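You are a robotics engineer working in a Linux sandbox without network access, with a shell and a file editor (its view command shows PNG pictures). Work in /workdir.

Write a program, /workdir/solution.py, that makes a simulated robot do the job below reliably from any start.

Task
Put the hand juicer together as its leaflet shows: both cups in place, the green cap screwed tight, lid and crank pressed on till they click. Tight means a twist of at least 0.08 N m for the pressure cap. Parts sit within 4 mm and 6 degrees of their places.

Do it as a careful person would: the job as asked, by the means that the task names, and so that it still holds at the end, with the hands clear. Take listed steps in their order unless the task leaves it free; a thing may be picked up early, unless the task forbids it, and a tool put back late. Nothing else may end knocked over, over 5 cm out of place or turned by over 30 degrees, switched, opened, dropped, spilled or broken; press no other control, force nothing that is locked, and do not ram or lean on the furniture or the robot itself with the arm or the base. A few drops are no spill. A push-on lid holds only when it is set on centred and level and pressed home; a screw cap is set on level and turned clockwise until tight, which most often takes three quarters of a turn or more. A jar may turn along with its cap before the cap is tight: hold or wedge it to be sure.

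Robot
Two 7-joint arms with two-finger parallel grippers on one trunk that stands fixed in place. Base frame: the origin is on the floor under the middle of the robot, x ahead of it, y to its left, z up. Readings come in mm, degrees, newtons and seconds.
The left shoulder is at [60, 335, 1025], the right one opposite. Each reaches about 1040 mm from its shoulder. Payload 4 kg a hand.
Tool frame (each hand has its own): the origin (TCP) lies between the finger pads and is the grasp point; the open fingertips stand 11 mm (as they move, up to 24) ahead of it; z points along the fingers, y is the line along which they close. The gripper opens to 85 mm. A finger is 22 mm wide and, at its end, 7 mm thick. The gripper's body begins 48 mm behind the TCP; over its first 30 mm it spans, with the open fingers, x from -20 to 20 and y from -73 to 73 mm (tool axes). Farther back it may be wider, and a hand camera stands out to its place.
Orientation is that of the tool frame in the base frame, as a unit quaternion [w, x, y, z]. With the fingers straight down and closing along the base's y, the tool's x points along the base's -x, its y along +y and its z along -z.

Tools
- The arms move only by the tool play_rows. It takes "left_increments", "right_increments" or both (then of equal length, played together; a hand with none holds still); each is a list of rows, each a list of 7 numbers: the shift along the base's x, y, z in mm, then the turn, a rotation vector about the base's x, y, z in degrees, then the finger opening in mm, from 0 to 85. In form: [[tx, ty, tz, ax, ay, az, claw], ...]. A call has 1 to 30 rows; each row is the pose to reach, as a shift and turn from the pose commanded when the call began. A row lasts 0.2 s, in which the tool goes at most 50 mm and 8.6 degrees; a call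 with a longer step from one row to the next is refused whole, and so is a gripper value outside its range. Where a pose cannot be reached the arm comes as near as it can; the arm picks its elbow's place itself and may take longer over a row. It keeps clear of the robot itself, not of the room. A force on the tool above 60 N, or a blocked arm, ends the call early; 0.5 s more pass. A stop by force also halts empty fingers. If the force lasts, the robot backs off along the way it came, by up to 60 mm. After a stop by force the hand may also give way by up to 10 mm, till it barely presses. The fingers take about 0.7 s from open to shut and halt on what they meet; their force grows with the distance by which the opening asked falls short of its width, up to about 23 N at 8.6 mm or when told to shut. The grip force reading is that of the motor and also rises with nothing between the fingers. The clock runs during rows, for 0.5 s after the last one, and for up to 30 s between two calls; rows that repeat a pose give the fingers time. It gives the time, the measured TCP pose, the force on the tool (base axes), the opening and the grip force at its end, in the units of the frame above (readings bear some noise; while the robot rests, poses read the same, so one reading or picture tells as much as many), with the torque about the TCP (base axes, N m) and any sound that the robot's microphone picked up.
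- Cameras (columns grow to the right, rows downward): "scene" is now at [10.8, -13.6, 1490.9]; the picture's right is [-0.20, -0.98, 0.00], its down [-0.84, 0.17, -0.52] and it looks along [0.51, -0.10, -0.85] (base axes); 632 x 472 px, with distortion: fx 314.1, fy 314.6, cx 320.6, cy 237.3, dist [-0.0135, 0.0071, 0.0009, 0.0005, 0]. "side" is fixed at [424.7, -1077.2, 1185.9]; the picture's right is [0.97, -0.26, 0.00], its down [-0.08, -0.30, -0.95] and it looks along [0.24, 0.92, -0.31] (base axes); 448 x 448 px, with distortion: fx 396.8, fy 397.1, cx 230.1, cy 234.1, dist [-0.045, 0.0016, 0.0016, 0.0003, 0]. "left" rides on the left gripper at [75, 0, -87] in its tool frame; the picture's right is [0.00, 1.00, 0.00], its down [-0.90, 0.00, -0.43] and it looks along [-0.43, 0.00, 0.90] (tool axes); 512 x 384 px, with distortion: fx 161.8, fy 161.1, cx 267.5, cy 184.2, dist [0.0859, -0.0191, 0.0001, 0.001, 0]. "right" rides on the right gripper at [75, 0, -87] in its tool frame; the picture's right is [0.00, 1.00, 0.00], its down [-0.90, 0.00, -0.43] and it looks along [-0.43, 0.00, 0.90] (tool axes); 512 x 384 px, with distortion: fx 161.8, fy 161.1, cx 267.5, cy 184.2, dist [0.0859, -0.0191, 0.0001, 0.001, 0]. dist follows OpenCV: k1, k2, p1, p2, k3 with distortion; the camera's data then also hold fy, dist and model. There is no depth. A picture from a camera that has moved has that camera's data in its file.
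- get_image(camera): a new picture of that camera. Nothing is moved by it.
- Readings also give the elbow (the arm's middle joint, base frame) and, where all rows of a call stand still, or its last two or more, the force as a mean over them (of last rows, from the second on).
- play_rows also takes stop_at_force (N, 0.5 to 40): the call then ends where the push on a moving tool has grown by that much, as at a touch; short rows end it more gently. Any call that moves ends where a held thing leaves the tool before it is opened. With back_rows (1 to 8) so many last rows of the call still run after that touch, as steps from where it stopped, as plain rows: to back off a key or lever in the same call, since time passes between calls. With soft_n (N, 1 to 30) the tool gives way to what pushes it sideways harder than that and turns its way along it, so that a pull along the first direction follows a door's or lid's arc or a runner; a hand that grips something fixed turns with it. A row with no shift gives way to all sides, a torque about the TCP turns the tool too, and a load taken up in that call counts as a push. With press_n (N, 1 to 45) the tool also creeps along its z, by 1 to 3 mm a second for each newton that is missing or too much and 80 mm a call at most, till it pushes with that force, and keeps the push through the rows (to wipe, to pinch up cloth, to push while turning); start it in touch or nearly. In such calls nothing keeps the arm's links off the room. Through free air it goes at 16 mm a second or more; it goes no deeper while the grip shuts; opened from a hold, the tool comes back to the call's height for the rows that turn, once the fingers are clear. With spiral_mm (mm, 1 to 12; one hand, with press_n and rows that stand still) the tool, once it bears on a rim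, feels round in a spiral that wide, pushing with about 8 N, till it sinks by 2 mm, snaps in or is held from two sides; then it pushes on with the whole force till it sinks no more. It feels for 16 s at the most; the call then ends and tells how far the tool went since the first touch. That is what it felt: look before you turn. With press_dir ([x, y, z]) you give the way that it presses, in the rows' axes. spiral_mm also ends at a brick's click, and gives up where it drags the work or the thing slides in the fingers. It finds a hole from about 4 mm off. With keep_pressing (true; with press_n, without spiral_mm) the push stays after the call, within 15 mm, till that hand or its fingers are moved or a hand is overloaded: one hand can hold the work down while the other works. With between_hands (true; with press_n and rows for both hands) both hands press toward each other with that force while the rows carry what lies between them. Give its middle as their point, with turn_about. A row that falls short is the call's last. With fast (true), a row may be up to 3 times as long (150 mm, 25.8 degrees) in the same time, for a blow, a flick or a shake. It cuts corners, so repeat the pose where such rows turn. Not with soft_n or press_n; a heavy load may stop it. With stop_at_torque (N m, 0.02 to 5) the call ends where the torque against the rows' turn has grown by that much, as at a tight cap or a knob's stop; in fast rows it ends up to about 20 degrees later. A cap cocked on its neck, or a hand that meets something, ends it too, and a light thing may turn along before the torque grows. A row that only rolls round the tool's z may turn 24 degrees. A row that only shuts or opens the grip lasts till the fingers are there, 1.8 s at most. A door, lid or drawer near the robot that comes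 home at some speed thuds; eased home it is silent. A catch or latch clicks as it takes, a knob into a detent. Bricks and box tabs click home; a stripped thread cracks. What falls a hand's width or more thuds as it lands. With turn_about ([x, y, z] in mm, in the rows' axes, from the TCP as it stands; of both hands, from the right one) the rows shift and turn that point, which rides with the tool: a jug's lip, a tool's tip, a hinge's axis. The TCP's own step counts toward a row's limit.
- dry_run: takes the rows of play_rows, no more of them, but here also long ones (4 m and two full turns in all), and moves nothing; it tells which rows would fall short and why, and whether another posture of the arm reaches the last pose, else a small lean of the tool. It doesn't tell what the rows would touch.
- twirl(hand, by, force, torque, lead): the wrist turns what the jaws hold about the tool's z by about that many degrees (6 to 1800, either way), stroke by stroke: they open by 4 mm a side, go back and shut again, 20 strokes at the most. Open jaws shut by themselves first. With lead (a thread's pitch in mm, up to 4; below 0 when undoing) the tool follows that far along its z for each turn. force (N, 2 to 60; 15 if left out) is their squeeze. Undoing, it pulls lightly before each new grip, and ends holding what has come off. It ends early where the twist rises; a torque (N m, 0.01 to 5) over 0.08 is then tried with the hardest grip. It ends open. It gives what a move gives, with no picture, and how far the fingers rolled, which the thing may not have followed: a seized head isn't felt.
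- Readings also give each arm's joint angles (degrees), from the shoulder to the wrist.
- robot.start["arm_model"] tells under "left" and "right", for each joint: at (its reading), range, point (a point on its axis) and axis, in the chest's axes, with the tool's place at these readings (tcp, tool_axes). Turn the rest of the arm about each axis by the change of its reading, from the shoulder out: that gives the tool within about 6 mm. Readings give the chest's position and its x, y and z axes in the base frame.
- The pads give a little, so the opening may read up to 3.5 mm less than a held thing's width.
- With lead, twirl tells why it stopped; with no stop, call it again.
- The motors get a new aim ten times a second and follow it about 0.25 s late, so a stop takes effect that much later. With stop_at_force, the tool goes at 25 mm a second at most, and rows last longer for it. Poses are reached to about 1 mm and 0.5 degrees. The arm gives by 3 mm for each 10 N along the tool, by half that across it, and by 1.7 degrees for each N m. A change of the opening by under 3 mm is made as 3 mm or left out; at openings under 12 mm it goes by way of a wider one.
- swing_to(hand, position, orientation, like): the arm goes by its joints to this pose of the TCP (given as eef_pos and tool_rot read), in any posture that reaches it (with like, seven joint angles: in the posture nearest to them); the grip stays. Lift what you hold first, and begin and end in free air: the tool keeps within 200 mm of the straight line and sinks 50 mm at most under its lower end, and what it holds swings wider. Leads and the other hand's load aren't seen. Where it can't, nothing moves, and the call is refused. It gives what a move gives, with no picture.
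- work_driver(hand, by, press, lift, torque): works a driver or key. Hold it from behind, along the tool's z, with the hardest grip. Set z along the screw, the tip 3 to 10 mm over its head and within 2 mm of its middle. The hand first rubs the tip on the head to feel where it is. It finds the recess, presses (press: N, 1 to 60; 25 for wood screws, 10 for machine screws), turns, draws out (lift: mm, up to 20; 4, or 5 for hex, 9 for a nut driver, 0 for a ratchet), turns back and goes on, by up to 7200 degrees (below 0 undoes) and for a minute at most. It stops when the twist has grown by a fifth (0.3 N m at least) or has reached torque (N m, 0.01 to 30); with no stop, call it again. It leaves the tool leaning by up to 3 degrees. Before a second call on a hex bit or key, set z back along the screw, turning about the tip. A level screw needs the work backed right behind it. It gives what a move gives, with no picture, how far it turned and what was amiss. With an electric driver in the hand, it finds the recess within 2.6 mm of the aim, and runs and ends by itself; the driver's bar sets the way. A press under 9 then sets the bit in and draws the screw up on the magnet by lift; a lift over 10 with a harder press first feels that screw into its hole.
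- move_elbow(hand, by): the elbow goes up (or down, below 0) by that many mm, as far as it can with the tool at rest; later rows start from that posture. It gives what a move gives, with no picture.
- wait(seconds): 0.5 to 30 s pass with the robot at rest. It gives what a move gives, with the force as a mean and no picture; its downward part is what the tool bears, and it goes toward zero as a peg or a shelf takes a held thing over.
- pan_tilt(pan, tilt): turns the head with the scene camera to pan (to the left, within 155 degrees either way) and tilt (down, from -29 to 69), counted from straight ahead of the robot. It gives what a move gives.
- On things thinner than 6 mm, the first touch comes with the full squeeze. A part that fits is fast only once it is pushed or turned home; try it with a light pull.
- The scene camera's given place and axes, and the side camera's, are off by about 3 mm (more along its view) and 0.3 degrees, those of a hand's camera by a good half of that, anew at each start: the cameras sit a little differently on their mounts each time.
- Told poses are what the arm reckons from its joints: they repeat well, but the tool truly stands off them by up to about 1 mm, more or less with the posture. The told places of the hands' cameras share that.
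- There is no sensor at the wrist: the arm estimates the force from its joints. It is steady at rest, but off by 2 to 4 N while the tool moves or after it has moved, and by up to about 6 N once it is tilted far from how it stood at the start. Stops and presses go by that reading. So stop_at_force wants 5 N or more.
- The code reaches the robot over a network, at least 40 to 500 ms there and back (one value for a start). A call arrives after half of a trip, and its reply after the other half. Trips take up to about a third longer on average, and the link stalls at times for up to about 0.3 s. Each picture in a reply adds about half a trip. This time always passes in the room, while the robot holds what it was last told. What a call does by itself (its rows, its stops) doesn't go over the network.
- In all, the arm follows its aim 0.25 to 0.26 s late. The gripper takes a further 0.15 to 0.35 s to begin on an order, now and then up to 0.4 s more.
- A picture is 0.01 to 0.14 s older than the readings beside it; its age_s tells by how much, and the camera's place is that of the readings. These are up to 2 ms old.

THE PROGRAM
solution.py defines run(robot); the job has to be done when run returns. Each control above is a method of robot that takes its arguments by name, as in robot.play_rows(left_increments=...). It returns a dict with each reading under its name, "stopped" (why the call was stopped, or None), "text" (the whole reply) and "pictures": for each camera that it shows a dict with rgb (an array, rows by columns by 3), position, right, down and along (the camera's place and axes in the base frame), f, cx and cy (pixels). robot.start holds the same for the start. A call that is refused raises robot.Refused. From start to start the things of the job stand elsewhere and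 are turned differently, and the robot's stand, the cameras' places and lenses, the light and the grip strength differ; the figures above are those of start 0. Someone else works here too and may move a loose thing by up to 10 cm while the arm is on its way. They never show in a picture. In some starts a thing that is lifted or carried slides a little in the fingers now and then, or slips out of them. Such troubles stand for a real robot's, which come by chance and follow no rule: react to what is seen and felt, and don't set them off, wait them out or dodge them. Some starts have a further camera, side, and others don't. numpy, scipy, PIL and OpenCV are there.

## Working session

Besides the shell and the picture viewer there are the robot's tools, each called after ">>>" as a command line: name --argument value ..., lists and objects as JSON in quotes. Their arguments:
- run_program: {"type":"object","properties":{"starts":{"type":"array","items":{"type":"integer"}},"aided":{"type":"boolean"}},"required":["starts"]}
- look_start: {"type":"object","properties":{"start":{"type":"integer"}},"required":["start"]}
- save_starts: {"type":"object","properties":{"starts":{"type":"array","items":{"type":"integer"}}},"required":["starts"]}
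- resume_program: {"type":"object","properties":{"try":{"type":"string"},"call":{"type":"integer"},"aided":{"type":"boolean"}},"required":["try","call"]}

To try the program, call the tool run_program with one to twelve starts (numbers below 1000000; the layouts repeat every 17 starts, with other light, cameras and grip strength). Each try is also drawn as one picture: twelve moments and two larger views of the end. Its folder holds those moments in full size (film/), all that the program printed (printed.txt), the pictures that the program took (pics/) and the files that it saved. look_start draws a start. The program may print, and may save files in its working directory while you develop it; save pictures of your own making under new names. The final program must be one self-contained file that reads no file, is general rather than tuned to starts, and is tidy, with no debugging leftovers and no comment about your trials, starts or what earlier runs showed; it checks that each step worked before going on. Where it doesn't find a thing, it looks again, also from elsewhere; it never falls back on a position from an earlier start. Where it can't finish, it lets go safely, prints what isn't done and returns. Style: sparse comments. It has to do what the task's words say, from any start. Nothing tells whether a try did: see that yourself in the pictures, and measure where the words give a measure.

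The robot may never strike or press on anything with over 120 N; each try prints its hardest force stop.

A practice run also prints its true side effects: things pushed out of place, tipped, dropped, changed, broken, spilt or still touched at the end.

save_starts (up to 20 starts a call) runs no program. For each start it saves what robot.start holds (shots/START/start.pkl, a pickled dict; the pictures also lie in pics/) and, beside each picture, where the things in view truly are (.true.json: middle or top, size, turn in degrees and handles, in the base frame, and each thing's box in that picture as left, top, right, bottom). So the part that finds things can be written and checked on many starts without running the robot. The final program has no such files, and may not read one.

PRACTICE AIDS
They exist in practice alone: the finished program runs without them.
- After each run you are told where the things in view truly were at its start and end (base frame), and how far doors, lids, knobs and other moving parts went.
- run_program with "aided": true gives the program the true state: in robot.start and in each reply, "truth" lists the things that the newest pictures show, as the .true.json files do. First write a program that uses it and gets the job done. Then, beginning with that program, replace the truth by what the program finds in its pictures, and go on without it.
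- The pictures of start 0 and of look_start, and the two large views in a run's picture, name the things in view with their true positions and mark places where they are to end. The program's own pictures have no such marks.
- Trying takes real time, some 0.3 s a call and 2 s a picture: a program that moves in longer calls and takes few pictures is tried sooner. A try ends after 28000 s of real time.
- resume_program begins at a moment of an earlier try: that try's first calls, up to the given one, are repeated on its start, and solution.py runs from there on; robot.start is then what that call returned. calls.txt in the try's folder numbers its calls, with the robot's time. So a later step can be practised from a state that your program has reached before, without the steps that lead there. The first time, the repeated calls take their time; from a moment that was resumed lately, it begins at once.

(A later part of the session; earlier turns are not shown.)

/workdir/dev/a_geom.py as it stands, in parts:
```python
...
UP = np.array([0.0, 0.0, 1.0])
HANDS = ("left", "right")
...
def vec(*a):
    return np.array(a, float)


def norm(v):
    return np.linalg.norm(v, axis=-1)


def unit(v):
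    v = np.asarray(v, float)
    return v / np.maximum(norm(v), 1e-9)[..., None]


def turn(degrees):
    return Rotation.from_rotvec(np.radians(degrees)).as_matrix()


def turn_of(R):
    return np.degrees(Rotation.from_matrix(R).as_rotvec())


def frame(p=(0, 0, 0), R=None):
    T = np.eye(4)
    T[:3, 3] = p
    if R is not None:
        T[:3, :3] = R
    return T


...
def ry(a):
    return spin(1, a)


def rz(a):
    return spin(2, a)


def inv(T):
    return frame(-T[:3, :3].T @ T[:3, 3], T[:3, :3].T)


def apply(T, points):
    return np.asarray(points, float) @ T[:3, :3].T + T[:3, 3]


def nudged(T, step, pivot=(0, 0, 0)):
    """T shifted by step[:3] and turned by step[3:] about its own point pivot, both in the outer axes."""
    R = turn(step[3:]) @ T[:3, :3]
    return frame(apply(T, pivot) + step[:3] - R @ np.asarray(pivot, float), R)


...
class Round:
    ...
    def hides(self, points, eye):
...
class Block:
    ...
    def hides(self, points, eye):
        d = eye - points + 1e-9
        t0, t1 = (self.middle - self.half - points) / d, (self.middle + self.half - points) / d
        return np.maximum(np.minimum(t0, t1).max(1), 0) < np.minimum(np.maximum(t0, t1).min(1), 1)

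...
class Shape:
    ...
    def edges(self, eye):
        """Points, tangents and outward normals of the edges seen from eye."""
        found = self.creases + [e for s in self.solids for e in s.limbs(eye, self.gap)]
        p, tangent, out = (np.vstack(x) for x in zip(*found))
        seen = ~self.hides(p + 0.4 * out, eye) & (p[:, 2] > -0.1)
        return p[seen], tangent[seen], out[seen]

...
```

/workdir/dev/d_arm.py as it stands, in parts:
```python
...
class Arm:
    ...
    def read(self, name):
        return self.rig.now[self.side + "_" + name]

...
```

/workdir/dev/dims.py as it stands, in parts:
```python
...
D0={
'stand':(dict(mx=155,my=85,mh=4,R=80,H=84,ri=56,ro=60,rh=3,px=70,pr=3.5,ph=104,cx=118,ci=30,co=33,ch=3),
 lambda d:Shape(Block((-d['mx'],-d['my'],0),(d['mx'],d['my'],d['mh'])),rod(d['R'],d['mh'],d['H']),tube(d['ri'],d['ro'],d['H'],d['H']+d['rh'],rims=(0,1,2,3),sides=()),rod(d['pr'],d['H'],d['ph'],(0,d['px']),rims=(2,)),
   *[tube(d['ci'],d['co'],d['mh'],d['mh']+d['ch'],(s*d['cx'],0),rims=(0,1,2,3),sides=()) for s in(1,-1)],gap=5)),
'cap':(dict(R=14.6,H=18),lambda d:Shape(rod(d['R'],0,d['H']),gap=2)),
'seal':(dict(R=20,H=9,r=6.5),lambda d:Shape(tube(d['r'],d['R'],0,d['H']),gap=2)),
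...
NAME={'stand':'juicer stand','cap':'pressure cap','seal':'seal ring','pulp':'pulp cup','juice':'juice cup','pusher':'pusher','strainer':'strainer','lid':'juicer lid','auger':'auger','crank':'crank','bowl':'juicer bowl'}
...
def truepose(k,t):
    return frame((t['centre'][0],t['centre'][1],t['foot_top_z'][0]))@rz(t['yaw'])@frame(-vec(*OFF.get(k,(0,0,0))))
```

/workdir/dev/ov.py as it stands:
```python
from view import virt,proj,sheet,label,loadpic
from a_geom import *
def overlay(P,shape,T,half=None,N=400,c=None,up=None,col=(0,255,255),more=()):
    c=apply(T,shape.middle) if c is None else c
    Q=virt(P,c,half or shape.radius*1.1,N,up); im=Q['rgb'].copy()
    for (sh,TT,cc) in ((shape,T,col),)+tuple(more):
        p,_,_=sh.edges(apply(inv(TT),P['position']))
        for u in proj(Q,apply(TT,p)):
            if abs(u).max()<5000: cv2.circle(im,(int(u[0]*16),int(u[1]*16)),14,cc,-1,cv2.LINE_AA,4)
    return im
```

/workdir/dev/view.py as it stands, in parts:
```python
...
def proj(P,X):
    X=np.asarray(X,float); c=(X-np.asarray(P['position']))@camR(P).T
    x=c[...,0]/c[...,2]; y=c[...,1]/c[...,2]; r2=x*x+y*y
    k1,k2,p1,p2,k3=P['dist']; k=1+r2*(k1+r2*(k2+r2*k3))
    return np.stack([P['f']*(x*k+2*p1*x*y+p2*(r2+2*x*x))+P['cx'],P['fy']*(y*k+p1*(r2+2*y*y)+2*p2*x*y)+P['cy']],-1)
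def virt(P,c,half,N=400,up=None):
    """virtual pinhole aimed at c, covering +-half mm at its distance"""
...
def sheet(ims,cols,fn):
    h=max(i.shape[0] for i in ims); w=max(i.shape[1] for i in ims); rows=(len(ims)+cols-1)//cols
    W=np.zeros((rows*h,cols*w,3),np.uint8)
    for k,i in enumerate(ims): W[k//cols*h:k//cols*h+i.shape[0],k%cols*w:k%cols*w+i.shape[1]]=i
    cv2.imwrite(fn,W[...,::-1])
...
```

>>> run_program --starts '[43,44,45,46,47,48,49,50]' --aided true

```text
start 43: the program ran to its end; ended at 39 s after 24 calls; force stops 0; side effects: none; picture: runs/007_start43/film.png
truly, at the start (base frame, mm): juicer stand middle [588.0, -52.0, 804.0], turned -90.0 degrees; juice cup middle [485.0, -260.0, 784.0], turned 165.0 degrees; juicer bowl middle [589.0, 324.0, 792.0], turned -89.0 degrees; seal ring middle [447.0, 94.0, 756.0], turned -26.0 degrees; auger middle [505.0, -385.0, 823.0], turned 139.0 degrees; strainer middle [664.0, -272.0, 788.0], turned -90.0 degrees; pulp cup middle [428.0, 230.0, 784.0], turned 58.0 degrees; pusher middle [747.0, -182.0, 761.0], turned 111.0 degrees; juicer lid middle [662.0, -416.0, 779.0], turned 143.0 degrees; crank middle [448.0, -46.0, 773.0], turned 0.0 degrees; pressure cap middle [478.0, 315.0, 761.0], turned 62.0 degrees; juicer board middle [568.0, -52.0, 748.0], turned -90.0 degrees
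truly, at the end (base frame, mm): juicer stand middle [588.0, -52.0, 804.0], turned -90.0 degrees; juice cup middle [485.0, -260.0, 784.0], turned 165.0 degrees; juicer bowl middle [589.0, 324.0, 792.0], turned -89.0 degrees; seal ring middle [447.0, 94.0, 756.0], turned -26.0 degrees; auger middle [505.0, -385.0, 823.0], turned 139.0 degrees; strainer middle [664.0, -272.0, 788.0], turned -90.0 degrees; pulp cup middle [428.0, 230.0, 784.0], turned 58.0 degrees; pusher middle [747.0, -182.0, 761.0], turned 111.0 degrees; juicer lid middle [662.0, -416.0, 779.0], turned 143.0 degrees; crank middle [448.0, -46.0, 773.0], turned 0.0 degrees; pressure cap middle [478.0, 315.0, 761.0], turned 62.0 degrees; juicer board middle [568.0, -52.0, 748.0], turned -90.0 degrees

start 44: the program ran to its end; ended at 44 s after 24 calls; force stops 0; side effects: none; picture: runs/007_start44/film.png
truly, at the start (base frame, mm): juicer stand middle [564.0, -19.0, 804.0], turned -90.0 degrees; juice cup middle [425.0, -219.0, 784.0], turned -90.0 degrees; juicer bowl middle [579.0, 374.0, 792.0], turned 78.0 degrees; seal ring middle [366.0, 103.0, 752.0], turned -108.0 degrees; auger middle [417.0, -390.0, 823.0], turned -36.0 degrees; strainer middle [707.0, -289.0, 788.0], turned -7.0 degrees; pulp cup middle [389.0, 190.0, 784.0], turned 114.0 degrees; pusher middle [540.0, -215.0, 773.0], turned -81.0 degrees; juicer lid middle [591.0, -440.0, 777.0], turned -90.0 degrees; crank middle [358.0, -13.0, 758.0], turned -165.0 degrees; pressure cap middle [686.0, 42.0, 761.0], turned 110.0 degrees; juicer board middle [544.0, -19.0, 748.0], turned -90.0 degrees
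truly, at the end (base frame, mm): juicer stand middle [564.0, -19.0, 804.0], turned -90.0 degrees; juice cup middle [425.0, -219.0, 784.0], turned -90.0 degrees; juicer bowl middle [579.0, 374.0, 792.0], turned 78.0 degrees; seal ring middle [366.0, 103.0, 752.0], turned -108.0 degrees; auger middle [417.0, -390.0, 823.0], turned -36.0 degrees; strainer middle [707.0, -289.0, 788.0], turned -7.0 degrees; pulp cup middle [389.0, 190.0, 784.0], turned 114.0 degrees; pusher middle [540.0, -215.0, 773.0], turned -81.0 degrees; juicer lid middle [591.0, -440.0, 777.0], turned -90.0 degrees; crank middle [358.0, -13.0, 758.0], turned -165.0 degrees; pressure cap middle [686.0, 42.0, 761.0], turned 110.0 degrees; juicer board middle [544.0, -19.0, 748.0], turned -90.0 degrees; juicer leaflet middle [888.0, -251.0, 873.0], turned -87.0 degrees

start 45: the program ran to its end; ended at 39 s after 24 calls; force stops 0; side effects: none; picture: runs/007_start45/film.png
truly, at the start (base frame, mm): juicer stand middle [516.0, -15.0, 804.0], turned -87.0 degrees; juice cup middle [513.0, -232.0, 784.0], turned -41.0 degrees; juicer bowl middle [507.0, 354.0, 792.0], turned 31.0 degrees; seal ring middle [366.0, 105.0, 756.0], turned 43.0 degrees; auger middle [446.0, -331.0, 823.0], turned 109.0 degrees; strainer middle [733.0, 67.0, 775.0], turned 89.0 degrees; pulp cup middle [364.0, 177.0, 784.0], turned -87.0 degrees; pusher middle [411.0, -200.0, 773.0], turned 89.0 degrees; juicer lid middle [573.0, -361.0, 779.0], turned -85.0 degrees; crank middle [353.0, -21.0, 765.0], turned -152.0 degrees; pressure cap middle [435.0, 168.0, 761.0], turned 76.0 degrees; juicer board middle [496.0, -16.0, 748.0], turned -87.0 degrees; juicer leaflet middle [851.0, -337.0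, 873.0], turned -91.0 degrees
truly, at the end (base frame, mm): juicer stand middle [516.0, -15.0, 804.0], turned -87.0 degrees; juice cup middle [513.0, -232.0, 784.0], turned -41.0 degrees; juicer bowl middle [507.0, 354.0, 792.0], turned 31.0 degrees; seal ring middle [366.0, 105.0, 756.0], turned 43.0 degrees; auger middle [446.0, -331.0, 823.0], turned 109.0 degrees; strainer middle [733.0, 67.0, 775.0], turned 89.0 degrees; pulp cup middle [364.0, 177.0, 784.0], turned -87.0 degrees; pusher middle [411.0, -200.0, 773.0], turned 89.0 degrees; juicer lid middle [573.0, -361.0, 779.0], turned -85.0 degrees; crank middle [353.0, -21.0, 765.0], turned -152.0 degrees; pressure cap middle [435.0, 168.0, 761.0], turned 76.0 degrees; juicer board middle [496.0, -16.0, 748.0], turned -87.0 degrees

start 46: the program ran to its end; ended at 41 s after 24 calls; force stops 0; side effects: none; picture: runs/007_start46/film.png
truly, at the start (base frame, mm): juicer stand middle [681.0, -8.0, 804.0], turned -90.0 degrees; juice cup middle [519.0, -185.0, 784.0], turned -67.0 degrees; juicer bowl middle [690.0, 390.0, 792.0], turned -72.0 degrees; seal ring middle [498.0, 126.0, 756.0], turned -3.0 degrees; auger middle [510.0, -300.0, 823.0], turned -148.0 degrees; strainer middle [670.0, -229.0, 788.0], turned 81.0 degrees; pulp cup middle [540.0, 191.0, 784.0], turned -90.0 degrees; pusher middle [668.0, 196.0, 773.0], turned -76.0 degrees; juicer lid middle [692.0, -387.0, 779.0], turned -43.0 degrees; crank middle [479.0, -76.0, 759.0], turned -161.0 degrees; pressure cap middle [803.0, -38.0, 761.0], turned -14.0 degrees; juicer board middle [661.0, -8.0, 748.0], turned -90.0 degrees
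truly, at the end (base frame, mm): juicer stand middle [681.0, -8.0, 804.0], turned -90.0 degrees; juice cup middle [519.0, -185.0, 784.0], turned -67.0 degrees; juicer bowl middle [690.0, 390.0, 792.0], turned -72.0 degrees; seal ring middle [498.0, 126.0, 756.0], turned -3.0 degrees; auger middle [510.0, -300.0, 823.0], turned -148.0 degrees; strainer middle [670.0, -229.0, 788.0], turned 81.0 degrees; pulp cup middle [540.0, 191.0, 784.0], turned -90.0 degrees; pusher middle [668.0, 196.0, 773.0], turned -76.0 degrees; juicer lid middle [692.0, -387.0, 779.0], turned -43.0 degrees; crank middle [479.0, -76.0, 759.0], turned -161.0 degrees; pressure cap middle [803.0, -38.0, 761.0], turned -14.0 degrees; juicer board middle [661.0, -8.0, 748.0], turned -90.0 degrees

start 47: the program ran to its end; ended at 43 s after 24 calls; force stops 0; side effects: none; picture: runs/007_start47/film.png
truly, at the start (base frame, mm): juicer stand middle [665.0, -21.0, 804.0], turned 92.0 degrees; juice cup middle [432.0, -236.0, 784.0], turned 108.0 degrees; juicer bowl middle [536.0, 362.0, 792.0], turned -162.0 degrees; seal ring middle [416.0, 113.0, 756.0], turned -89.0 degrees; auger middle [515.0, -58.0, 823.0], turned -49.0 degrees; strainer middle [629.0, -291.0, 788.0], turned -3.0 degrees; pulp cup middle [583.0, 203.0, 784.0], turned -46.0 degrees; pusher middle [377.0, 183.0, 773.0], turned 48.0 degrees; juicer lid middle [563.0, -435.0, 775.0], turned -3.0 degrees; crank middle [518.0, -174.0, 765.0], turned -57.0 degrees; pressure cap middle [505.0, 228.0, 761.0], turned -96.0 degrees; juicer board middle [537.0, 4.0, 748.0], turned -89.0 degrees
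truly, at the end (base frame, mm): juicer stand middle [665.0, -21.0, 804.0], turned 92.0 degrees; juice cup middle [432.0, -236.0, 784.0], turned 108.0 degrees; juicer bowl middle [536.0, 362.0, 792.0], turned -162.0 degrees; seal ring middle [416.0, 113.0, 756.0], turned -89.0 degrees; auger middle [515.0, -58.0, 823.0], turned -49.0 degrees; strainer middle [629.0, -291.0, 788.0], turned -3.0 degrees; pulp cup middle [583.0, 203.0, 784.0], turned -46.0 degrees; pusher middle [377.0, 183.0, 773.0], turned 48.0 degrees; juicer lid middle [563.0, -435.0, 775.0], turned -3.0 degrees; crank middle [518.0, -174.0, 765.0], turned -57.0 degrees; pressure cap middle [505.0, 228.0, 761.0], turned -96.0 degrees; juicer board middle [537.0, 4.0, 748.0], turned -89.0 degrees; juicer leaflet middle [893.0, -367.0, 873.0], turned -91.0 degrees

start 48: the program ran to its end; ended at 32 s after 24 calls; force stops 0; side effects: none; picture: runs/007_start48/film.png
truly, at the start (base frame, mm): juicer stand middle [619.0, 19.0, 804.0], turned -87.0 degrees; juice cup middle [494.0, -175.0, 784.0], turned 10.0 degrees; juicer bowl middle [527.0, 362.0, 792.0], turned -156.0 degrees; seal ring middle [576.0, -183.0, 756.0], turned 11.0 degrees; auger middle [477.0, -331.0, 823.0], turned -176.0 degrees; strainer middle [732.0, -237.0, 788.0], turned 75.0 degrees; pulp cup middle [817.0, 229.0, 767.0], turned -83.0 degrees; pusher middle [485.0, 110.0, 773.0], turned 76.0 degrees; juicer lid middle [634.0, -389.0, 779.0], turned 99.0 degrees; crank middle [460.0, 56.0, 763.0], turned -162.0 degrees; pressure cap middle [783.0, 66.0, 755.0], turned -77.0 degrees; juicer board middle [599.0, 18.0, 748.0], turned -87.0 degrees
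truly, at the end (base frame, mm): juicer stand middle [619.0, 19.0, 804.0], turned -87.0 degrees; juice cup middle [494.0, -175.0, 784.0], turned 10.0 degrees; juicer bowl middle [527.0, 362.0, 792.0], turned -156.0 degrees; seal ring middle [576.0, -183.0, 756.0], turned 11.0 degrees; auger middle [477.0, -331.0, 823.0], turned -176.0 degrees; strainer middle [732.0, -237.0, 788.0], turned 75.0 degrees; pulp cup middle [817.0, 229.0, 767.0], turned -83.0 degrees; pusher middle [485.0, 110.0, 773.0], turned 76.0 degrees; juicer lid middle [634.0, -389.0, 779.0], turned 99.0 degrees; crank middle [460.0, 56.0, 763.0], turned -162.0 degrees; pressure cap middle [783.0, 66.0, 755.0], turned -77.0 degrees; juicer board middle [599.0, 18.0, 748.0], turned -87.0 degrees

start 49: the program ran to its end; ended at 45 s after 24 calls; force stops 0; side effects: none; picture: runs/007_start49/film.png
truly, at the start (base frame, mm): juicer stand middle [549.0, 12.0, 804.0], turned -89.0 degrees; juice cup middle [498.0, -201.0, 784.0], turned 102.0 degrees; juicer bowl middle [479.0, 340.0, 792.0], turned -165.0 degrees; seal ring middle [505.0, 200.0, 756.0], turned 94.0 degrees; auger middle [399.0, -191.0, 823.0], turned 118.0 degrees; strainer middle [660.0, -306.0, 788.0], turned -89.0 degrees; pulp cup middle [400.0, -3.0, 784.0], turned 15.0 degrees; pusher middle [401.0, -80.0, 773.0], turned -98.0 degrees; juicer lid middle [504.0, -342.0, 779.0], turned 144.0 degrees; crank middle [677.0, 3.0, 765.0], turned 146.0 degrees; pressure cap middle [380.0, 171.0, 761.0], turned 88.0 degrees; juicer board middle [529.0, 11.0, 748.0], turned -89.0 degrees
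truly, at the end (base frame, mm): juicer stand middle [549.0, 12.0, 804.0], turned -89.0 degrees; juice cup middle [498.0, -201.0, 784.0], turned 102.0 degrees; juicer bowl middle [479.0, 340.0, 792.0], turned -165.0 degrees; seal ring middle [505.0, 200.0, 756.0], turned 94.0 degrees; auger middle [399.0, -191.0, 823.0], turned 118.0 degrees; strainer middle [660.0, -306.0, 788.0], turned -89.0 degrees; pulp cup middle [400.0, -3.0, 784.0], turned 15.0 degrees; pusher middle [401.0, -80.0, 773.0], turned -98.0 degrees; juicer lid middle [504.0, -342.0, 779.0], turned 144.0 degrees; crank middle [677.0, 3.0, 765.0], turned 146.0 degrees; pressure cap middle [380.0, 171.0, 761.0], turned 88.0 degrees; juicer board middle [529.0, 11.0, 748.0], turned -89.0 degrees

start 50: the program ran to its end; ended at 41 s after 24 calls; force stops 0; side effects: none; picture: runs/007_start50/film.png
truly, at the start (base frame, mm): juicer stand middle [611.0, 114.0, 804.0], turned -89.0 degrees; juice cup middle [462.0, -47.0, 784.0], turned 61.0 degrees; juicer bowl middle [549.0, 506.0, 792.0], turned -139.0 degrees; seal ring middle [463.0, 180.0, 756.0], turned 65.0 degrees; auger middle [552.0, -104.0, 823.0], turned 15.0 degrees; strainer middle [738.0, -138.0, 788.0], turned -132.0 degrees; pulp cup middle [440.0, 313.0, 784.0], turned -16.0 degrees; pusher middle [470.0, -251.0, 773.0], turned 36.0 degrees; juicer lid middle [615.0, -318.0, 776.0], turned -175.0 degrees; crank middle [549.0, 310.0, 765.0], turned -142.0 degrees; pressure cap middle [733.0, 315.0, 761.0], turned 154.0 degrees; juicer board middle [591.0, 114.0, 748.0], turned -89.0 degrees
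truly, at the end (base frame, mm): juicer stand middle [611.0, 114.0, 804.0], turned -89.0 degrees; juice cup middle [462.0, -47.0, 784.0], turned 61.0 degrees; juicer bowl middle [549.0, 506.0, 792.0], turned -139.0 degrees; seal ring middle [463.0, 180.0, 756.0], turned 65.0 degrees; auger middle [552.0, -104.0, 823.0], turned 15.0 degrees; strainer middle [738.0, -138.0, 788.0], turned -132.0 degrees; pulp cup middle [440.0, 313.0, 784.0], turned -16.0 degrees; pusher middle [470.0, -251.0, 773.0], turned 36.0 degrees; juicer lid middle [615.0, -318.0, 776.0], turned -175.0 degrees; crank middle [549.0, 310.0, 765.0], turned -142.0 degrees; pressure cap middle [733.0, 315.0, 761.0], turned 154.0 degrees; juicer board middle [591.0, 114.0, 748.0], turned -89.0 degrees
```

```bash
cd /workdir
cat > dev/c_vision.py <<'E'


# ---------------------------------------------------------------- pictures

class View:
    """One picture with its camera. mount is the camera's offset from its told place; hand is the tool's pose."""

    def __init__(self, picture, mount=None, hand=None, opening=85.0):
        axes = np.array([picture[k] for k in ("right", "down", "along")], float).T
        self.told = frame(picture["position"], Rotation.from_matrix(axes).as_matrix())
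        self.mount = np.eye(4) if mount is None else mount
        self.hand = hand
        self.focal = vec(picture["f"], picture.get("fy", picture["f"]))
        self.centre = vec(picture["cx"], picture["cy"])
        self.dist = picture.get("dist", np.zeros(5))
        self.rgb = cv2.GaussianBlur(np.asarray(picture["rgb"], np.float32), (0, 0), 0.6)
        self.gx, self.gy = (cv2.Scharr(self.rgb, -1, *d, scale=1 / 32) for d in ((1, 0), (0, 1)))
        self.grain = 1.5 + float(np.median(norm(self.gx)))
        self.free = np.zeros(self.rgb.shape[:2], np.float32)
        self.free[2:-2, 2:-2] = 1
        if hand is not None:
            self.mask_hand(opening)

    @property
    def pose(self):
        return self.told @ self.mount

    @property
    def eye(self):
        return self.pose[:3, 3]

    def mask_hand(self, opening):
        hidden = np.zeros(self.free.shape, np.uint8)
        for piece in hand_pieces(opening)[:-2]:
            points = (piece[:, None] + (piece - piece[:, None]) * np.linspace(0, 0.5, 4)[:, None, None, None])
            uv = self.project(apply(self.hand, points.reshape(-1, 3)))
            uv = uv[uv[:, 0] > -1e4]
            if len(uv):
                cv2.fillConvexPoly(hidden, cv2.convexHull(np.round(uv).astype(np.int32)), 1)
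        self.free[cv2.dilate(hidden, np.ones((5, 5), np.uint8)) > 0] = 0

    def project(self, points):
        P = self.pose
        c = (points - P[:3, 3]) @ P[:3, :3]
        x, y = c[..., 0] / np.maximum(c[..., 2], 1), c[..., 1] / np.maximum(c[..., 2], 1)
        k1, k2, p1, p2, k3 = self.dist
        r2 = x * x + y * y
        q = np.minimum(r2, 3.6)
        k = 1 + q * (k1 + q * (k2 + q * k3))
        uv = np.stack([x * k + 2 * p1 * x * y + p2 * (r2 + 2 * x * x),
                       y * k + 2 * p2 * x * y + p1 * (r2 + 2 * y * y)], -1) * self.focal + self.centre
        uv[r2 > 9] = -2e4
        return uv

    def slopes(self, points):
        """Pixels, and how they move per mm along each axis."""
        uv = self.project(points + np.vstack([np.zeros(3), np.eye(3)])[:, None])
        return uv[0], (uv[1:] - uv[0]).transpose(1, 2, 0)

    def outline(self, shape, T, others=()):
        """The shape's edge points that show: places, pixels, pixel normals, pixel slopes, pixel lengths."""
        p, tangent, out = shape.edges(apply(inv(T), self.eye))
        p, tangent, out = apply(T, p), tangent @ T[:3, :3].T, out @ T[:3, :3].T
        uv, J = self.slopes(p)
        seen = sample(self.free, uv) > 0.99
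        seen[seen] = ~covered(p[seen] + 0.5 * out[seen], self.eye, others)
        along = np.einsum("nij,nj->ni", J[seen], tangent[seen])
        return p[seen], uv[seen], unit(along[:, ::-1] * vec(1, -1)), J[seen], norm(along) * shape.gap

    def match(self, shape, T, reach, others=()):
        """For each edge point: its place, pixels per mm across the edge, the way to the picture's edge, a weight."""
        p, uv, n, J, length = self.outline(shape, T, others)
        if len(p) < 4:
            return np.zeros((0, 3)), np.zeros((0, 3)), np.zeros(0), np.zeros(0), np.zeros(0)
        offsets = np.arange(-np.ceil(reach) - 0.5, np.ceil(reach) + 0.6, 0.5)
        at = uv[:, None] + offsets[:, None] * n[:, None]
        gx, gy = sample(self.gx, at), sample(self.gy, at)
        nx, ny = n[:, 0, None, None], n[:, 1, None, None]
        across = norm(gx * nx + gy * ny)
        clean = np.maximum(across ** 2 - 3 * norm(gy * nx - gx * ny) ** 2, 0) * (sample(self.free, at) > 0.99)
        strength = (clean / (across ** 2 + (1.5 * self.grain) ** 2))[:, 1:-1]
        before, here, after = across[:, :-2], across[:, 1:-1], across[:, 2:]
        strength *= (here >= before) & (here > after)
        best = np.argmax(strength * here ** 0.25 * np.exp(-(offsets[1:-1] / reach) ** 2), 1)
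        i = np.arange(len(p)), best
        fine = 0.25 * (after[i] - before[i]) / np.maximum(2 * here[i] - before[i] - after[i], 1e-6)
        length = np.minimum(length, 3.0)
        return p, np.einsum("ni,nij->nj", n, J), offsets[1:-1][best] + np.clip(fine, -0.3, 0.3), strength[i] * length, length


def sample(image, uv):
    flat = np.asarray(uv, np.float32).reshape(-1, 2)
    padded = np.zeros((len(flat) // 1024 + 1, 1024, 2), np.float32) if len(flat) > 30000 else np.zeros((1, len(flat) + 1, 2), np.float32)
    padded.reshape(-1, 2)[:len(flat)] = flat
    found = cv2.remap(image, padded, None, cv2.INTER_LINEAR).reshape((-1,) + image.shape[2:])
    return found[:len(flat)].reshape(np.shape(uv)[:-1] + image.shape[2:])


def covered(points, eye, others):
    hit = np.zeros(len(points), bool)
    for shape, T in others:
        middle, ray = apply(T, shape.middle) - points, eye - points
        t = np.clip((middle * ray).sum(1) / (ray * ray).sum(1), 0, 1)
        near = ~hit & (norm(middle - t[:, None] * ray) < shape.radius)
        if near.any():
            hit[near] = shape.hides(apply(inv(T), points[near]), apply(inv(T), eye))
    return hit


def lever(points, pull, pivot):
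    return np.c_[pull, np.radians(np.cross(points - pivot, pull))]


def fit(shape, T, views, freedom, others=(), reaches=(4, 3, 2, 1.5, 1.2), axes=np.eye(3), pivot=None):
    """Moves the pose T onto the pictures' edges. freedom: likely errors along and about axes, in mm and degrees."""
    pivot = shape.middle if pivot is None else pivot
    basis = np.kron(np.eye(2), axes) * np.asarray(freedom, float)
    total = np.zeros(6)
    for reach in reaches:
        p, pull, way, weight, _ = (np.concatenate(x) for x in zip(*[v.match(shape, T, reach, others) for v in views]))
        A, step = lever(p, pull, apply(T, pivot)) @ basis, np.zeros(6)
        for _ in range(4):
            w = weight / (1 + ((way - A @ step) / (0.3 * reach)) ** 2) / (1 + reach ** 2)
            step = np.linalg.solve((A.T * w) @ A + np.eye(6), (A.T * w) @ way - total)
        T, total = nudged(T, basis @ step, pivot), total + step
    return T


def support(shape, T, views, others=()):
    """The share of the outline that the pictures bear out, and that outline's length in pixels."""
    _, _, way, weight, length = (np.concatenate(x) for x in zip(*[v.match(shape, T, 1.5, others) for v in views]))
    return (weight * np.exp(-(way / 1.1) ** 2)).sum() / (length.sum() + 15), length.sum()
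E
cat > dev/b_hand.py <<'E'


def tip_of(opening):
    """How far the fingertips stand ahead of the TCP."""
    return np.sqrt(57.15 ** 2 - (opening / 2 - 4.9) ** 2) - 32.0


def hand_pieces(opening):
    """The hand as convex pieces in the tool frame: fingers and links, palm, camera, wrist."""
    h, t = opening / 2, tip_of(opening)
    a = np.radians(46 * (1 - opening / 85))
    ky, kz = 30.6 + 31.5 * np.cos(a) + 3.8 * np.sin(a), -83.5 + 31.5 * np.sin(a) - 3.8 * np.cos(a)
    links = [(11, [(h, t), (h + 7, t), (h + 13, t - 22), (h + 14, t - 38), (h, t - 38)]),
             (14, [(h + 1, t - 38), (h + 16, t - 36), (h + 31, t - 47), (h + 29, t - 57), (h + 2, t - 50)]),
             (14, [(h + 19, t - 50), (h + 31, t - 47), (ky + 7, kz), (ky + 2, kz - 7), (ky - 7, kz - 2)]),
             (19.5, [(h + 1, t - 42), (h + 9, t - 38), (h + 14, t - 47), (20, -80), (7, -76)])]
    pieces = [np.array([(x, s * y, z) for x in (-w, w) for y, z in corners], float)
              for w, corners in links for s in (-1, 1)]
    palm = [(x * w, y * b, z) for w, b, z in ((16, 22, -63), (30, 42, -78), (38, 42, -105)) for x in (-1, 1) for y in (-1, 1)]
    camera = [(x, y, z) for x, z in ((62, -89), (90, -76), (104, -108), (36, -135), (36, -115)) for y in (-17, 17)]
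    wrist = [(x, y, z) for x, z in ((-42, -105), (42, -105), (90, -150), (90, -190), (-46, -310), (46, -310)) for y in (-46, 46)]
    return pieces + [np.array(p, float) for p in (palm, camera, wrist)]
E
cat > dev/load.py <<'E'
import sys,pickle,glob,json,time
sys.path.insert(0,'/workdir/dev')
def build(files):
    g={}
    for f in files: exec(compile(open(f'/workdir/dev/{f}.py').read(),f'/workdir/dev/{f}.py','exec'),g)
    return g
def survey(i):
    f=glob.glob(f'/workdir/runs/00[67]_start{34+i}/log.pkl')[0]; log=pickle.load(open(f,'rb')); T={}
    for l in log:
        tr=l[5]; tr=tr['things'] if isinstance(tr,dict) else tr
        for t in tr or (): T[t['name']]=t
    return log,T
E
python3 - <<'E'
import sys; sys.path.insert(0,'dev')
from load import *
globals().update(build(['a_geom','b_hand','c_vision']))
from view import sheet,virt,proj
log,T=survey(3)
ims=[]
def show(P,H,o):
    v=View(P,hand=H,opening=o); im=cv2.resize(P['rgb'],None,fx=1.5,fy=1.5,interpolation=cv2.INTER_CUBIC); im=(255*(im/255)**.6).astype(np.uint8)
    m=cv2.resize(v.free,None,fx=1.5,fy=1.5)>.5
    cs,_=cv2.findContours(m.astype(np.uint8),cv2.RETR_LIST,cv2.CHAIN_APPROX_NONE); cv2.drawContours(im,cs,-1,(0,255,255),1); return im[200:]
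ims.append(show(log[5][2],log[5][3],85))
_,l2=pickle.load(open('runs/004_start9/log.pkl','rb'))
for n,k,P,p,R,o in l2:
    if k=='grip' and n in('pressure cap','juicer bowl','juice cup'): ims.append(show(P,frame(p,R),o))
for n,k,P,p,R,o in l2:
    if k==0 and n in('juicer lid','crank'):
        Q=virt(P,apply(frame(p,R),(0,0,-50)),105,376,up=UP); im=Q['rgb'].copy(); im2=im.copy()
        for pc in hand_pieces(o): cv2.polylines(im2,[cv2.convexHull(proj(Q,apply(frame(p,R),pc)).astype(np.int32))],True,(0,255,255),1)
        ims.append(np.hstack([im,im2]))
sheet(ims,2,'pics/a.png')
E
```

```text
(no output)
```

View /workdir/pics/a.png

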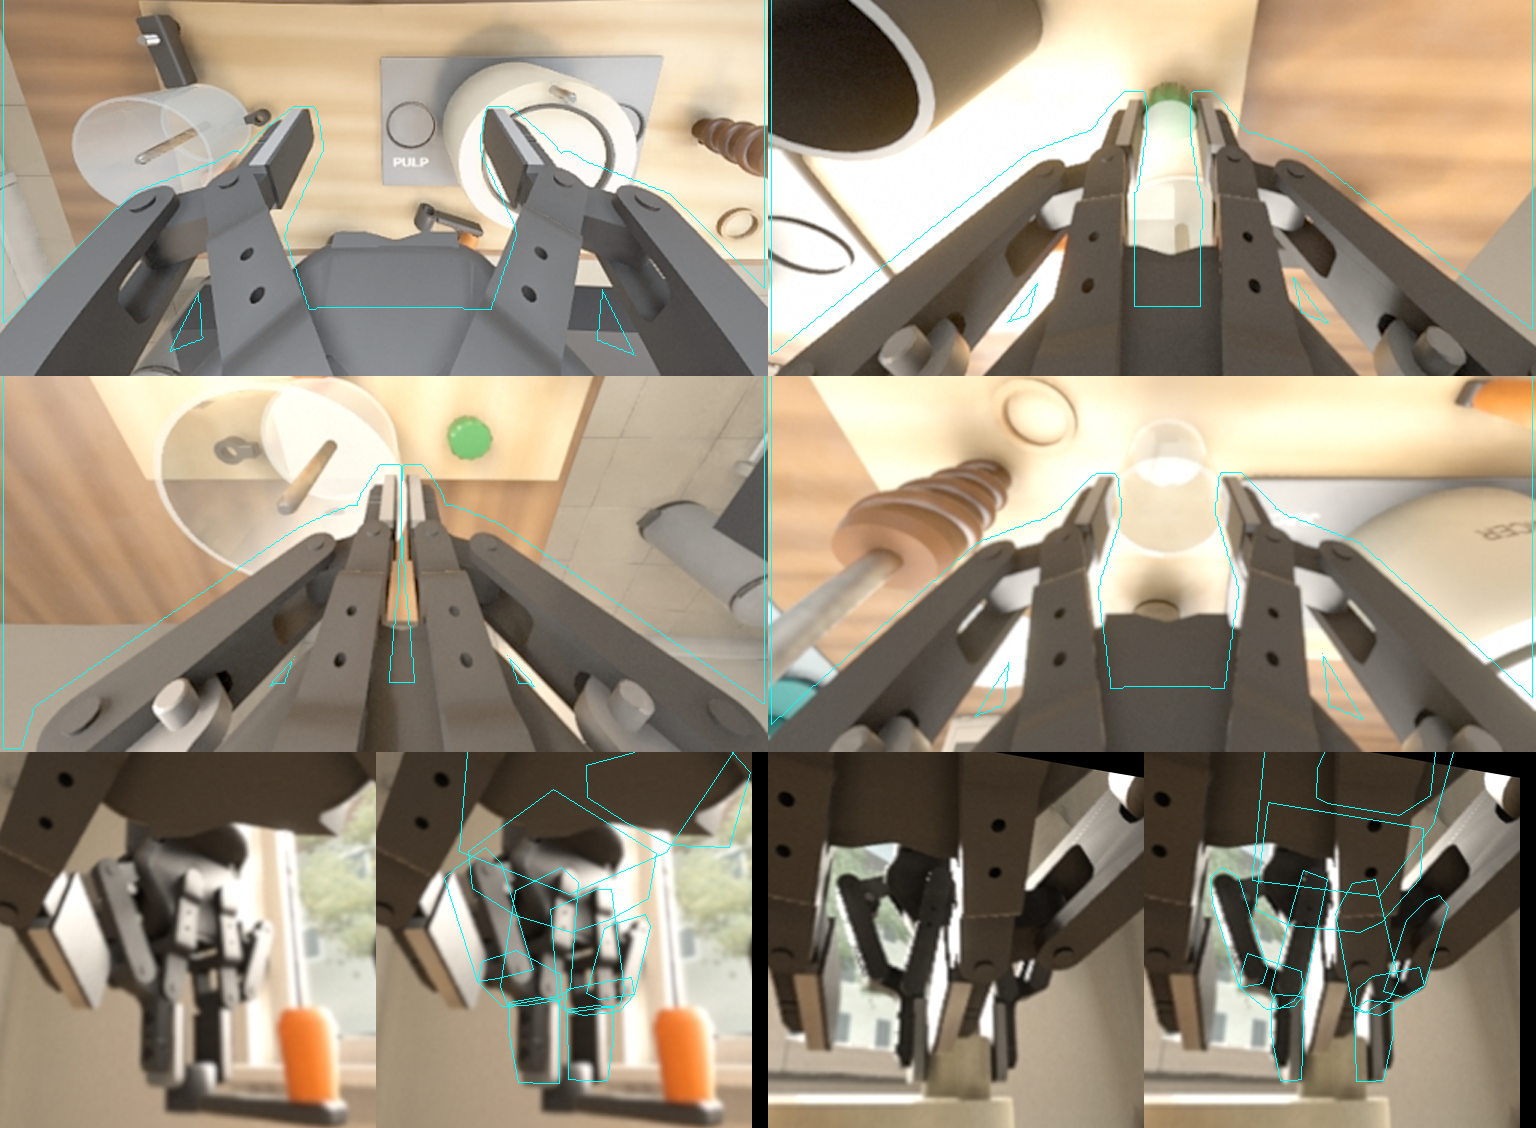

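```bash
cd /workdir; python3 - <<'E'
s=open('dev/b_hand.py').read()
s=s.replace("((16, 22, -63), (30, 42, -78), (38, 42, -105))","((16, 24, -48), (24, 40, -62), (38, 42, -85), (38, 42, -105))")
open('dev/b_hand.py','w').write(s)
s=open('dev/c_vision.py').read()
s=s.replace("np.ones((5, 5), np.uint8)","np.ones((3, 3), np.uint8)")
open('dev/c_vision.py','w').write(s)
E
cat > dev/fitdims.py <<'E'
from load import *
globals().update(build(['a_geom','b_hand','c_vision']))
from dims import D0,NAME,truepose
from scipy.spatial import cKDTree
def bundle(shape,T,views,free,reaches=(4,3,2,1.5,1.2),sig=(2,2,2,.2,.2,.2)):
    mounts=list({id(v.mount):v.mount for v in views}.values()); n=6+6*len(mounts); S=np.r_[free,np.tile(sig,len(mounts))]
    total=np.r_[np.zeros(6),np.concatenate([np.r_[m[:3,3],turn_of(m[:3,:3])]/sig for m in mounts])]
    for reach in reaches:
        As,ys,ws=[],[],[]
        for v in views:
            p,pull,way,w,_=v.match(shape,T,reach); A=np.zeros((len(p),n)); k=[m is v.mount for m in mounts].index(True)
            A[:,:6]=lever(p,pull,apply(T,shape.middle)); A[:,6+6*k:12+6*k]=-lever(p,pull,v.eye)@np.kron(np.eye(2),v.pose[:3,:3])
            As.append(A*S); ys.append(way); ws.append(w*.3)
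        A,y,w0=map(np.concatenate,(As,ys,ws)); step=np.zeros(n)
        for _ in range(4):
            w=w0/(1+((y-A@step)/(.3*reach))**2)/(1+reach**2); step=np.linalg.solve((A.T*w)@A+np.eye(n),(A.T*w)@y-total)
        total+=step; d=step*S; T=nudged(T,d[:6],shape.middle)
        for k,m in enumerate(mounts): m[:]=m@frame(d[6+6*k:9+6*k],turn(d[9+6*k:12+6*k]))
    return T
def dimstep(make,d,cases,reach,fixed=(),damp=1.5):
    keys=[k for k in d if k not in fixed]; sh=make(d); alt=[make({**d,k:d[k]+.3}) for k in keys]
    As,ys,ws=[],[],[]
    for T,views,others in cases:
        for v in views:
            p,pull,way,w,_=v.match(sh,T,reach,others)
            if not len(p): continue
            e=apply(inv(T),v.eye); cols=[]
            for a in alt:
                q,tg,_=a.edges(e); q=apply(T,q); tg=tg@T[:3,:3].T; j=cKDTree(q).query(p)[1]; dl=q[j]-p; dl-=tg[j]*(dl*tg[j]).sum(1)[:,None]
                # chord error of resampled circles is removed by symmetric limit
                c=(dl*pull).sum(1)/.3; c[(norm(dl)>.6)|(norm(dl)<.1)]=0; cols.append(c)
            As.append(np.array(cols).T); ys.append(way); ws.append(w)
    A,y,w0=map(np.concatenate,(As,ys,ws)); step=np.zeros(len(keys))
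    for _ in range(4):
        w=w0/(1+((y-A@step)/(.35*reach))**2); step=np.linalg.solve((A.T*w)@A+np.eye(len(keys))*30/damp**2,(A.T*w)@y)
    return {**d,**{k:round(d[k]+float(np.clip(s,-2,2)),2) for k,s in zip(keys,step)}}
def mkviews(log):
    M={c:np.eye(4) for c in('left','right','scene')}
    return [View(l[2],M[l[1]],l[3]) for l in log if l[1]!='scene'],M
if __name__=='__main__':
    d,make=D0['stand']; d.update(H=79,ri=53,ro=57,R=79.5,ci=29,co=32,mh=3)
    runs=[]
    for i in (1,3,5,8,11,15):
        log,T=survey(i); V,M=mkviews(log); runs.append([truepose('stand',T['juicer stand']),V,M,truepose('stand',T['juicer stand'])])
    for it,reach in enumerate((3,3,2,2,1.5,1.5,1.2,1.2)):
        sh=make(d)
        for r in runs: r[0]=bundle(sh,r[0],r[1],(5,5,0,0,0,2),(reach,reach))
        d=dimstep(make,d,[(r[0],r[1],()) for r in runs],reach,fixed=('mx','my','ph'))
        if it>5: print(d)
    for r in runs: print(np.round(r[0][:3,3]-r[3][:3,3],1),[np.round(np.r_[r[2][c][:3,3],turn_of(r[2][c][:3,:3])],2) for c in HANDS],np.round(support(make(d),r[0],r[1]),2))
E
cd dev; time python3 fitdims.py
```

```text
{'mx': 155, 'my': 85, 'mh': 4.41, 'R': 78.72, 'H': 76.4, 'ri': 51.18, 'ro': 56.23, 'rh': 4.26, 'px': 68.2, 'pr': 3.65, 'ph': 104, 'cx': 118.04, 'ci': 27.11, 'co': 31.38, 'ch': 2.15}
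{'mx': 155, 'my': 85, 'mh': 4.37, 'R': 78.73, 'H': 76.3, 'ri': 51.18, 'ro': 56.23, 'rh': 4.29, 'px': 68.19, 'pr': 3.68, 'ph': 104, 'cx': 118.04, 'ci': 27.11, 'co': 31.37, 'ch': 2.14}
[-0.7  0.9  0. ] [array([ 1.19,  1.24,  0.01, -0.03, -0.11,  0.06]), array([-0.26, -0.54, -1.88, -0.11,  0.12,  0.12])] [7.300000e-01 1.306474e+04]
[0.4 0.  0. ] [array([ 1.79,  2.27, -1.61, -0.17,  0.1 ,  0.14]), array([-0.37,  2.59, -3.68, -0.07, -0.03,  0.04])] [7.600000e-01 1.325007e+04]
[0.4 0.6 0. ] [array([ 0.89,  0.96, -0.09, -0.05, -0.02,  0.28]), array([-0.66,  0.48,  0.6 ,  0.07, -0.24,  0.18])] [7.300000e-01 1.309118e+04]
[-1.4 -0.6  0. ] [array([ 4.21,  1.1 ,  1.32, -0.02,  0.05, -0.02]), array([ 1.08,  2.24, -0.4 ,  0.18,  0.1 , -0.08])] [7.400000e-01 1.307326e+04]
[-0.5  0.4  0. ] [array([-0.23, -0.84,  0.73, -0.  , -0.23,  0.27]), array([-0.19,  0.27, -0.81,  0.13, -0.01,  0.11])] [7.300000e-01 1.300693e+04]
[-0.4  0.1  0. ] [array([ 0.21,  0.46,  2.89, -0.14,  0.14, -0.04]), array([-0.24, -0.86,  0.12, -0.06,  0.17, -0.02])] [7.500000e-01 1.298012e+04]
real	0m20.662s
user	0m24.177s
sys	0m0.570s
```

```bash
cd /workdir/dev; cat > fitdims2.py <<'E'
from fitdims import *
from ov import overlay,sheet
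import fitdims
d,make=D0['stand']; d.update(H=76.3,ri=51.4,ro=56,rh=4.2,R=78.8,ci=27.3,co=31.2,ch=2.2,mh=4.2,px=68.2,pr=3.6); stand=make(d)
T9,l3=pickle.load(open('../runs/003_start9/log.pkl','rb')); _,l4=pickle.load(open('../runs/004_start9/log.pkl','rb'))
M={c:np.eye(4) for c in HANDS}
def hand(P): return frame(P['position'],np.array([P['right'],P['down'],P['along']]).T)@inv(frame((75,0,-87),ry(-25.5)[:3,:3]@rz(90)[:3,:3]))
LEFT=('juicer bowl','pressure cap','pulp cup','seal ring','crank','juicer stand')
V3=[(n,az,P,View(P,M['left' if n in LEFT else 'right'],hand(P))) for n,el,az,P in l3]
Ts=bundle(stand,truepose('stand',T9['juicer stand']),[v for n,az,P,v in V3 if n in('juicer stand','crank','seal ring','juice cup','strainer','pusher')],(2,2,0,0,0,1))
print(Ts[:3,3],{c:np.round(M[c][:3,3],1) for c in M})
SV=[]
for i in (2,5,7,12,15):
    log,T=survey(i); V,_=mkviews(log); S=bundle(stand,truepose('stand',T['juicer stand']),V,(5,5,0,0,0,2)); SV.append((T,V,S))
D0['bowl'][0].update(Rb=51,R=54,H=76,ri=51.5,ph=77,ey=68,e0=4,e1=11,pr=4.5)
D0['crank'][0].update(H=20,a1=8,w=7.5)
ims=[]
for k in sys.argv[1:]:
    d,make=D0[k]; n=NAME[k]; cases=[]; pics=[]
    kf=3 if k in('bowl','crank','lid') else 0
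    cases.append([truepose(k,T9[n]),[v for m,az,P,v in V3 if m==n and not(k=='bowl' and az==-60)],(),(2,2,0,0,0,kf)])
    pics+=[(0,P,v) for m,az,P,v in V3 if m==n and az==60]
    hv=[]
    for m,kk,P,p,R,o in l4:
        if m==n and kk=='grip': G=inv(frame(p,R))@cases[0][0]
        if m==n and kk in(0,-40):
            v=View(P,M['right' if n in LEFT else 'left'],hand(P)); hv.append(v); Th=frame(p,R)@G
            w=View(P); w.mount=v.mount; w.hand=frame(p,R); w.mask_hand(o); v.free*=w.free
            if kk==0: pics.append((1,P,v))
    if hv: cases.append([Th,hv,(),(2,2,2,1,1,kf)])
    for T,V,S in SV:
        if T[n]['tilt']==0: cases.append([truepose(k,T[n]),[v for v in V if norm(v.eye-T[n]['centre'])<400],[(stand,S)],(2,2,0,0,0,kf)])
    for reach in (3,3,3,2,2,2,1.5,1.5,1.2):
        sh=make(d)
        for c in cases: c[0]=fit(sh,c[0],c[1],c[3],c[2],(reach,reach))
        d=dimstep(make,d,[c[:3] for c in cases],reach,fixed={'bowl':('ox','bx'),'auger':('H',),'lid':('H',),'crank':('K',)}.get(k,('H',)))
    sh=make(d); print(k,d,[round(support(sh,c[0],c[1],c[2])[0],2) for c in cases], np.round(cases[0][0][:3,3]-truepose(k,T9[n])[:3,3],1))
    for j,P,v in pics:
        Q=dict(P,position=v.eye,right=v.pose[:3,0],down=v.pose[:3,1],along=v.pose[:3,2])
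        ims.append(overlay(Q,sh,cases[j][0],sh.radius*(1 if k!='bowl' else .85),380,up=UP))
sheet(ims,5,'../pics/a.png')
E
time python3 fitdims2.py bowl crank cap seal pusher strainer lid auger pulp juice
```

```text
[587.29710867 -51.20320402 752.        ] {'left': array([0.5, 0.5, 0.5]), 'right': array([ 0.8,  1.9, -0.5])}
bowl {'Rb': 51.06, 'R': 54.78, 'H': 74.77, 'ri': 54.89, 'pr': 5.04, 'ph': 77.35, 'ox': 128, 'ow': 11.44, 'o0': 8.48, 'o1': 21.81, 'bx': 128, 'bw': 11.51, 'b0': 8.18, 'b1': 21.33, 'sx': 104.14, 'sr': 4.29, 'sh': 35.09, 'ey': 68.01, 'eo': 9.8, 'ei': 3.95, 'e0': 7.76, 'e1': 10.57} [np.float64(0.52), np.float64(0.26), np.float64(0.56), np.float64(0.61), np.float64(0.54), np.float64(0.57), np.float64(0.58)] [1.1 1.1 0. ]
crank {'R': 11.93, 'H': 21.13, 'w': 7.25, 'a0': 1.08, 'a1': 7.65, 'L': 77.17, 'ky': 67.9, 'k0': 8.49, 'k1': 11.46, 'kh': 35.95, 'k2': 9.18, 'K': 42} [np.float64(0.7), np.float64(0.65)] [-0.7  1.2  0. ]
cap {'R': 13.82, 'H': 18} [np.float64(0.56), np.float64(0.64), np.float64(0.67), np.float64(0.66), np.float64(0.68), np.float64(0.6), np.float64(0.63)] [-0.9  0.8  0. ]
seal {'R': 20.0, 'H': 9, 'r': 6.54} [np.float64(0.67), np.float64(0.63), np.float64(0.71), np.float64(0.69), np.float64(0.74), np.float64(0.62), np.float64(0.77)] [-0.7  1.3  0. ]
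pusher {'r': 11.62, 'h': 27.91, 'R': 16.9, 'h2': 34.39, 'R2': 15.12, 'H': 43} [np.float64(0.63), np.float64(0.45), np.float64(0.68), np.float64(0.55), np.float64(0.63), np.float64(0.66), np.float64(0.67)] [-0.6  0.9  0. ]
strainer {'rb': 21.21, 'hb': 4.11, 'rc': 43.46, 'hc': 62.03, 'R': 45.88, 'H': 72, 'ri': 41.93, 'hole': 5.46, 'rf': 21.09} [np.float64(0.66), np.float64(0.6), np.float64(0.7), np.float64(0.71), np.float64(0.71), np.float64(0.68), np.float64(0.77)] [-0.6  1.3  0. ]
lid {'rl': 50.55, 'hl': 7.95, 'R': 59.18, 'h': 26.35, 'hole': 7.34, 'cy': 35.1, 'cr': 13.74, 'ci': 13.86, 'H': 54} [np.float64(0.71), np.float64(0.6), np.float64(0.75), np.float64(0.73), np.float64(0.7), np.float64(0.7), np.float64(0.78)] [-0.9  1.3  0. ]
auger {'rb': 15.5, 'r1': 28.57, 'h1': 65.68, 'r2': 19.88, 'h2': 68.93, 'rs': 6.9, 'H': 142} [np.float64(0.55), np.float64(0.33), np.float64(0.53), np.float64(0.51), np.float64(0.45), np.float64(0.57), np.float64(0.55)] [-0.1  1.2  0. ]
pulp {'R': 28.04, 'H': 64, 'r': 25.21, 'Rb': 25.09} [np.float64(0.69), np.float64(0.65), np.float64(0.71), np.float64(0.67), np.float64(0.7), np.float64(0.64)] [-0.3  1.   0. ]
juice {'R': 28.61, 'H': 64, 'r': 25.13, 'Rb': 25.4} [np.float64(0.47), np.float64(0.36), np.float64(0.53), np.float64(0.57), np.float64(0.53), np.float64(0.52), np.float64(0.45)] [-0.3  1.2  0. ]
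real	0m29.302s
user	0m30.912s
sys	0m1.020s
```

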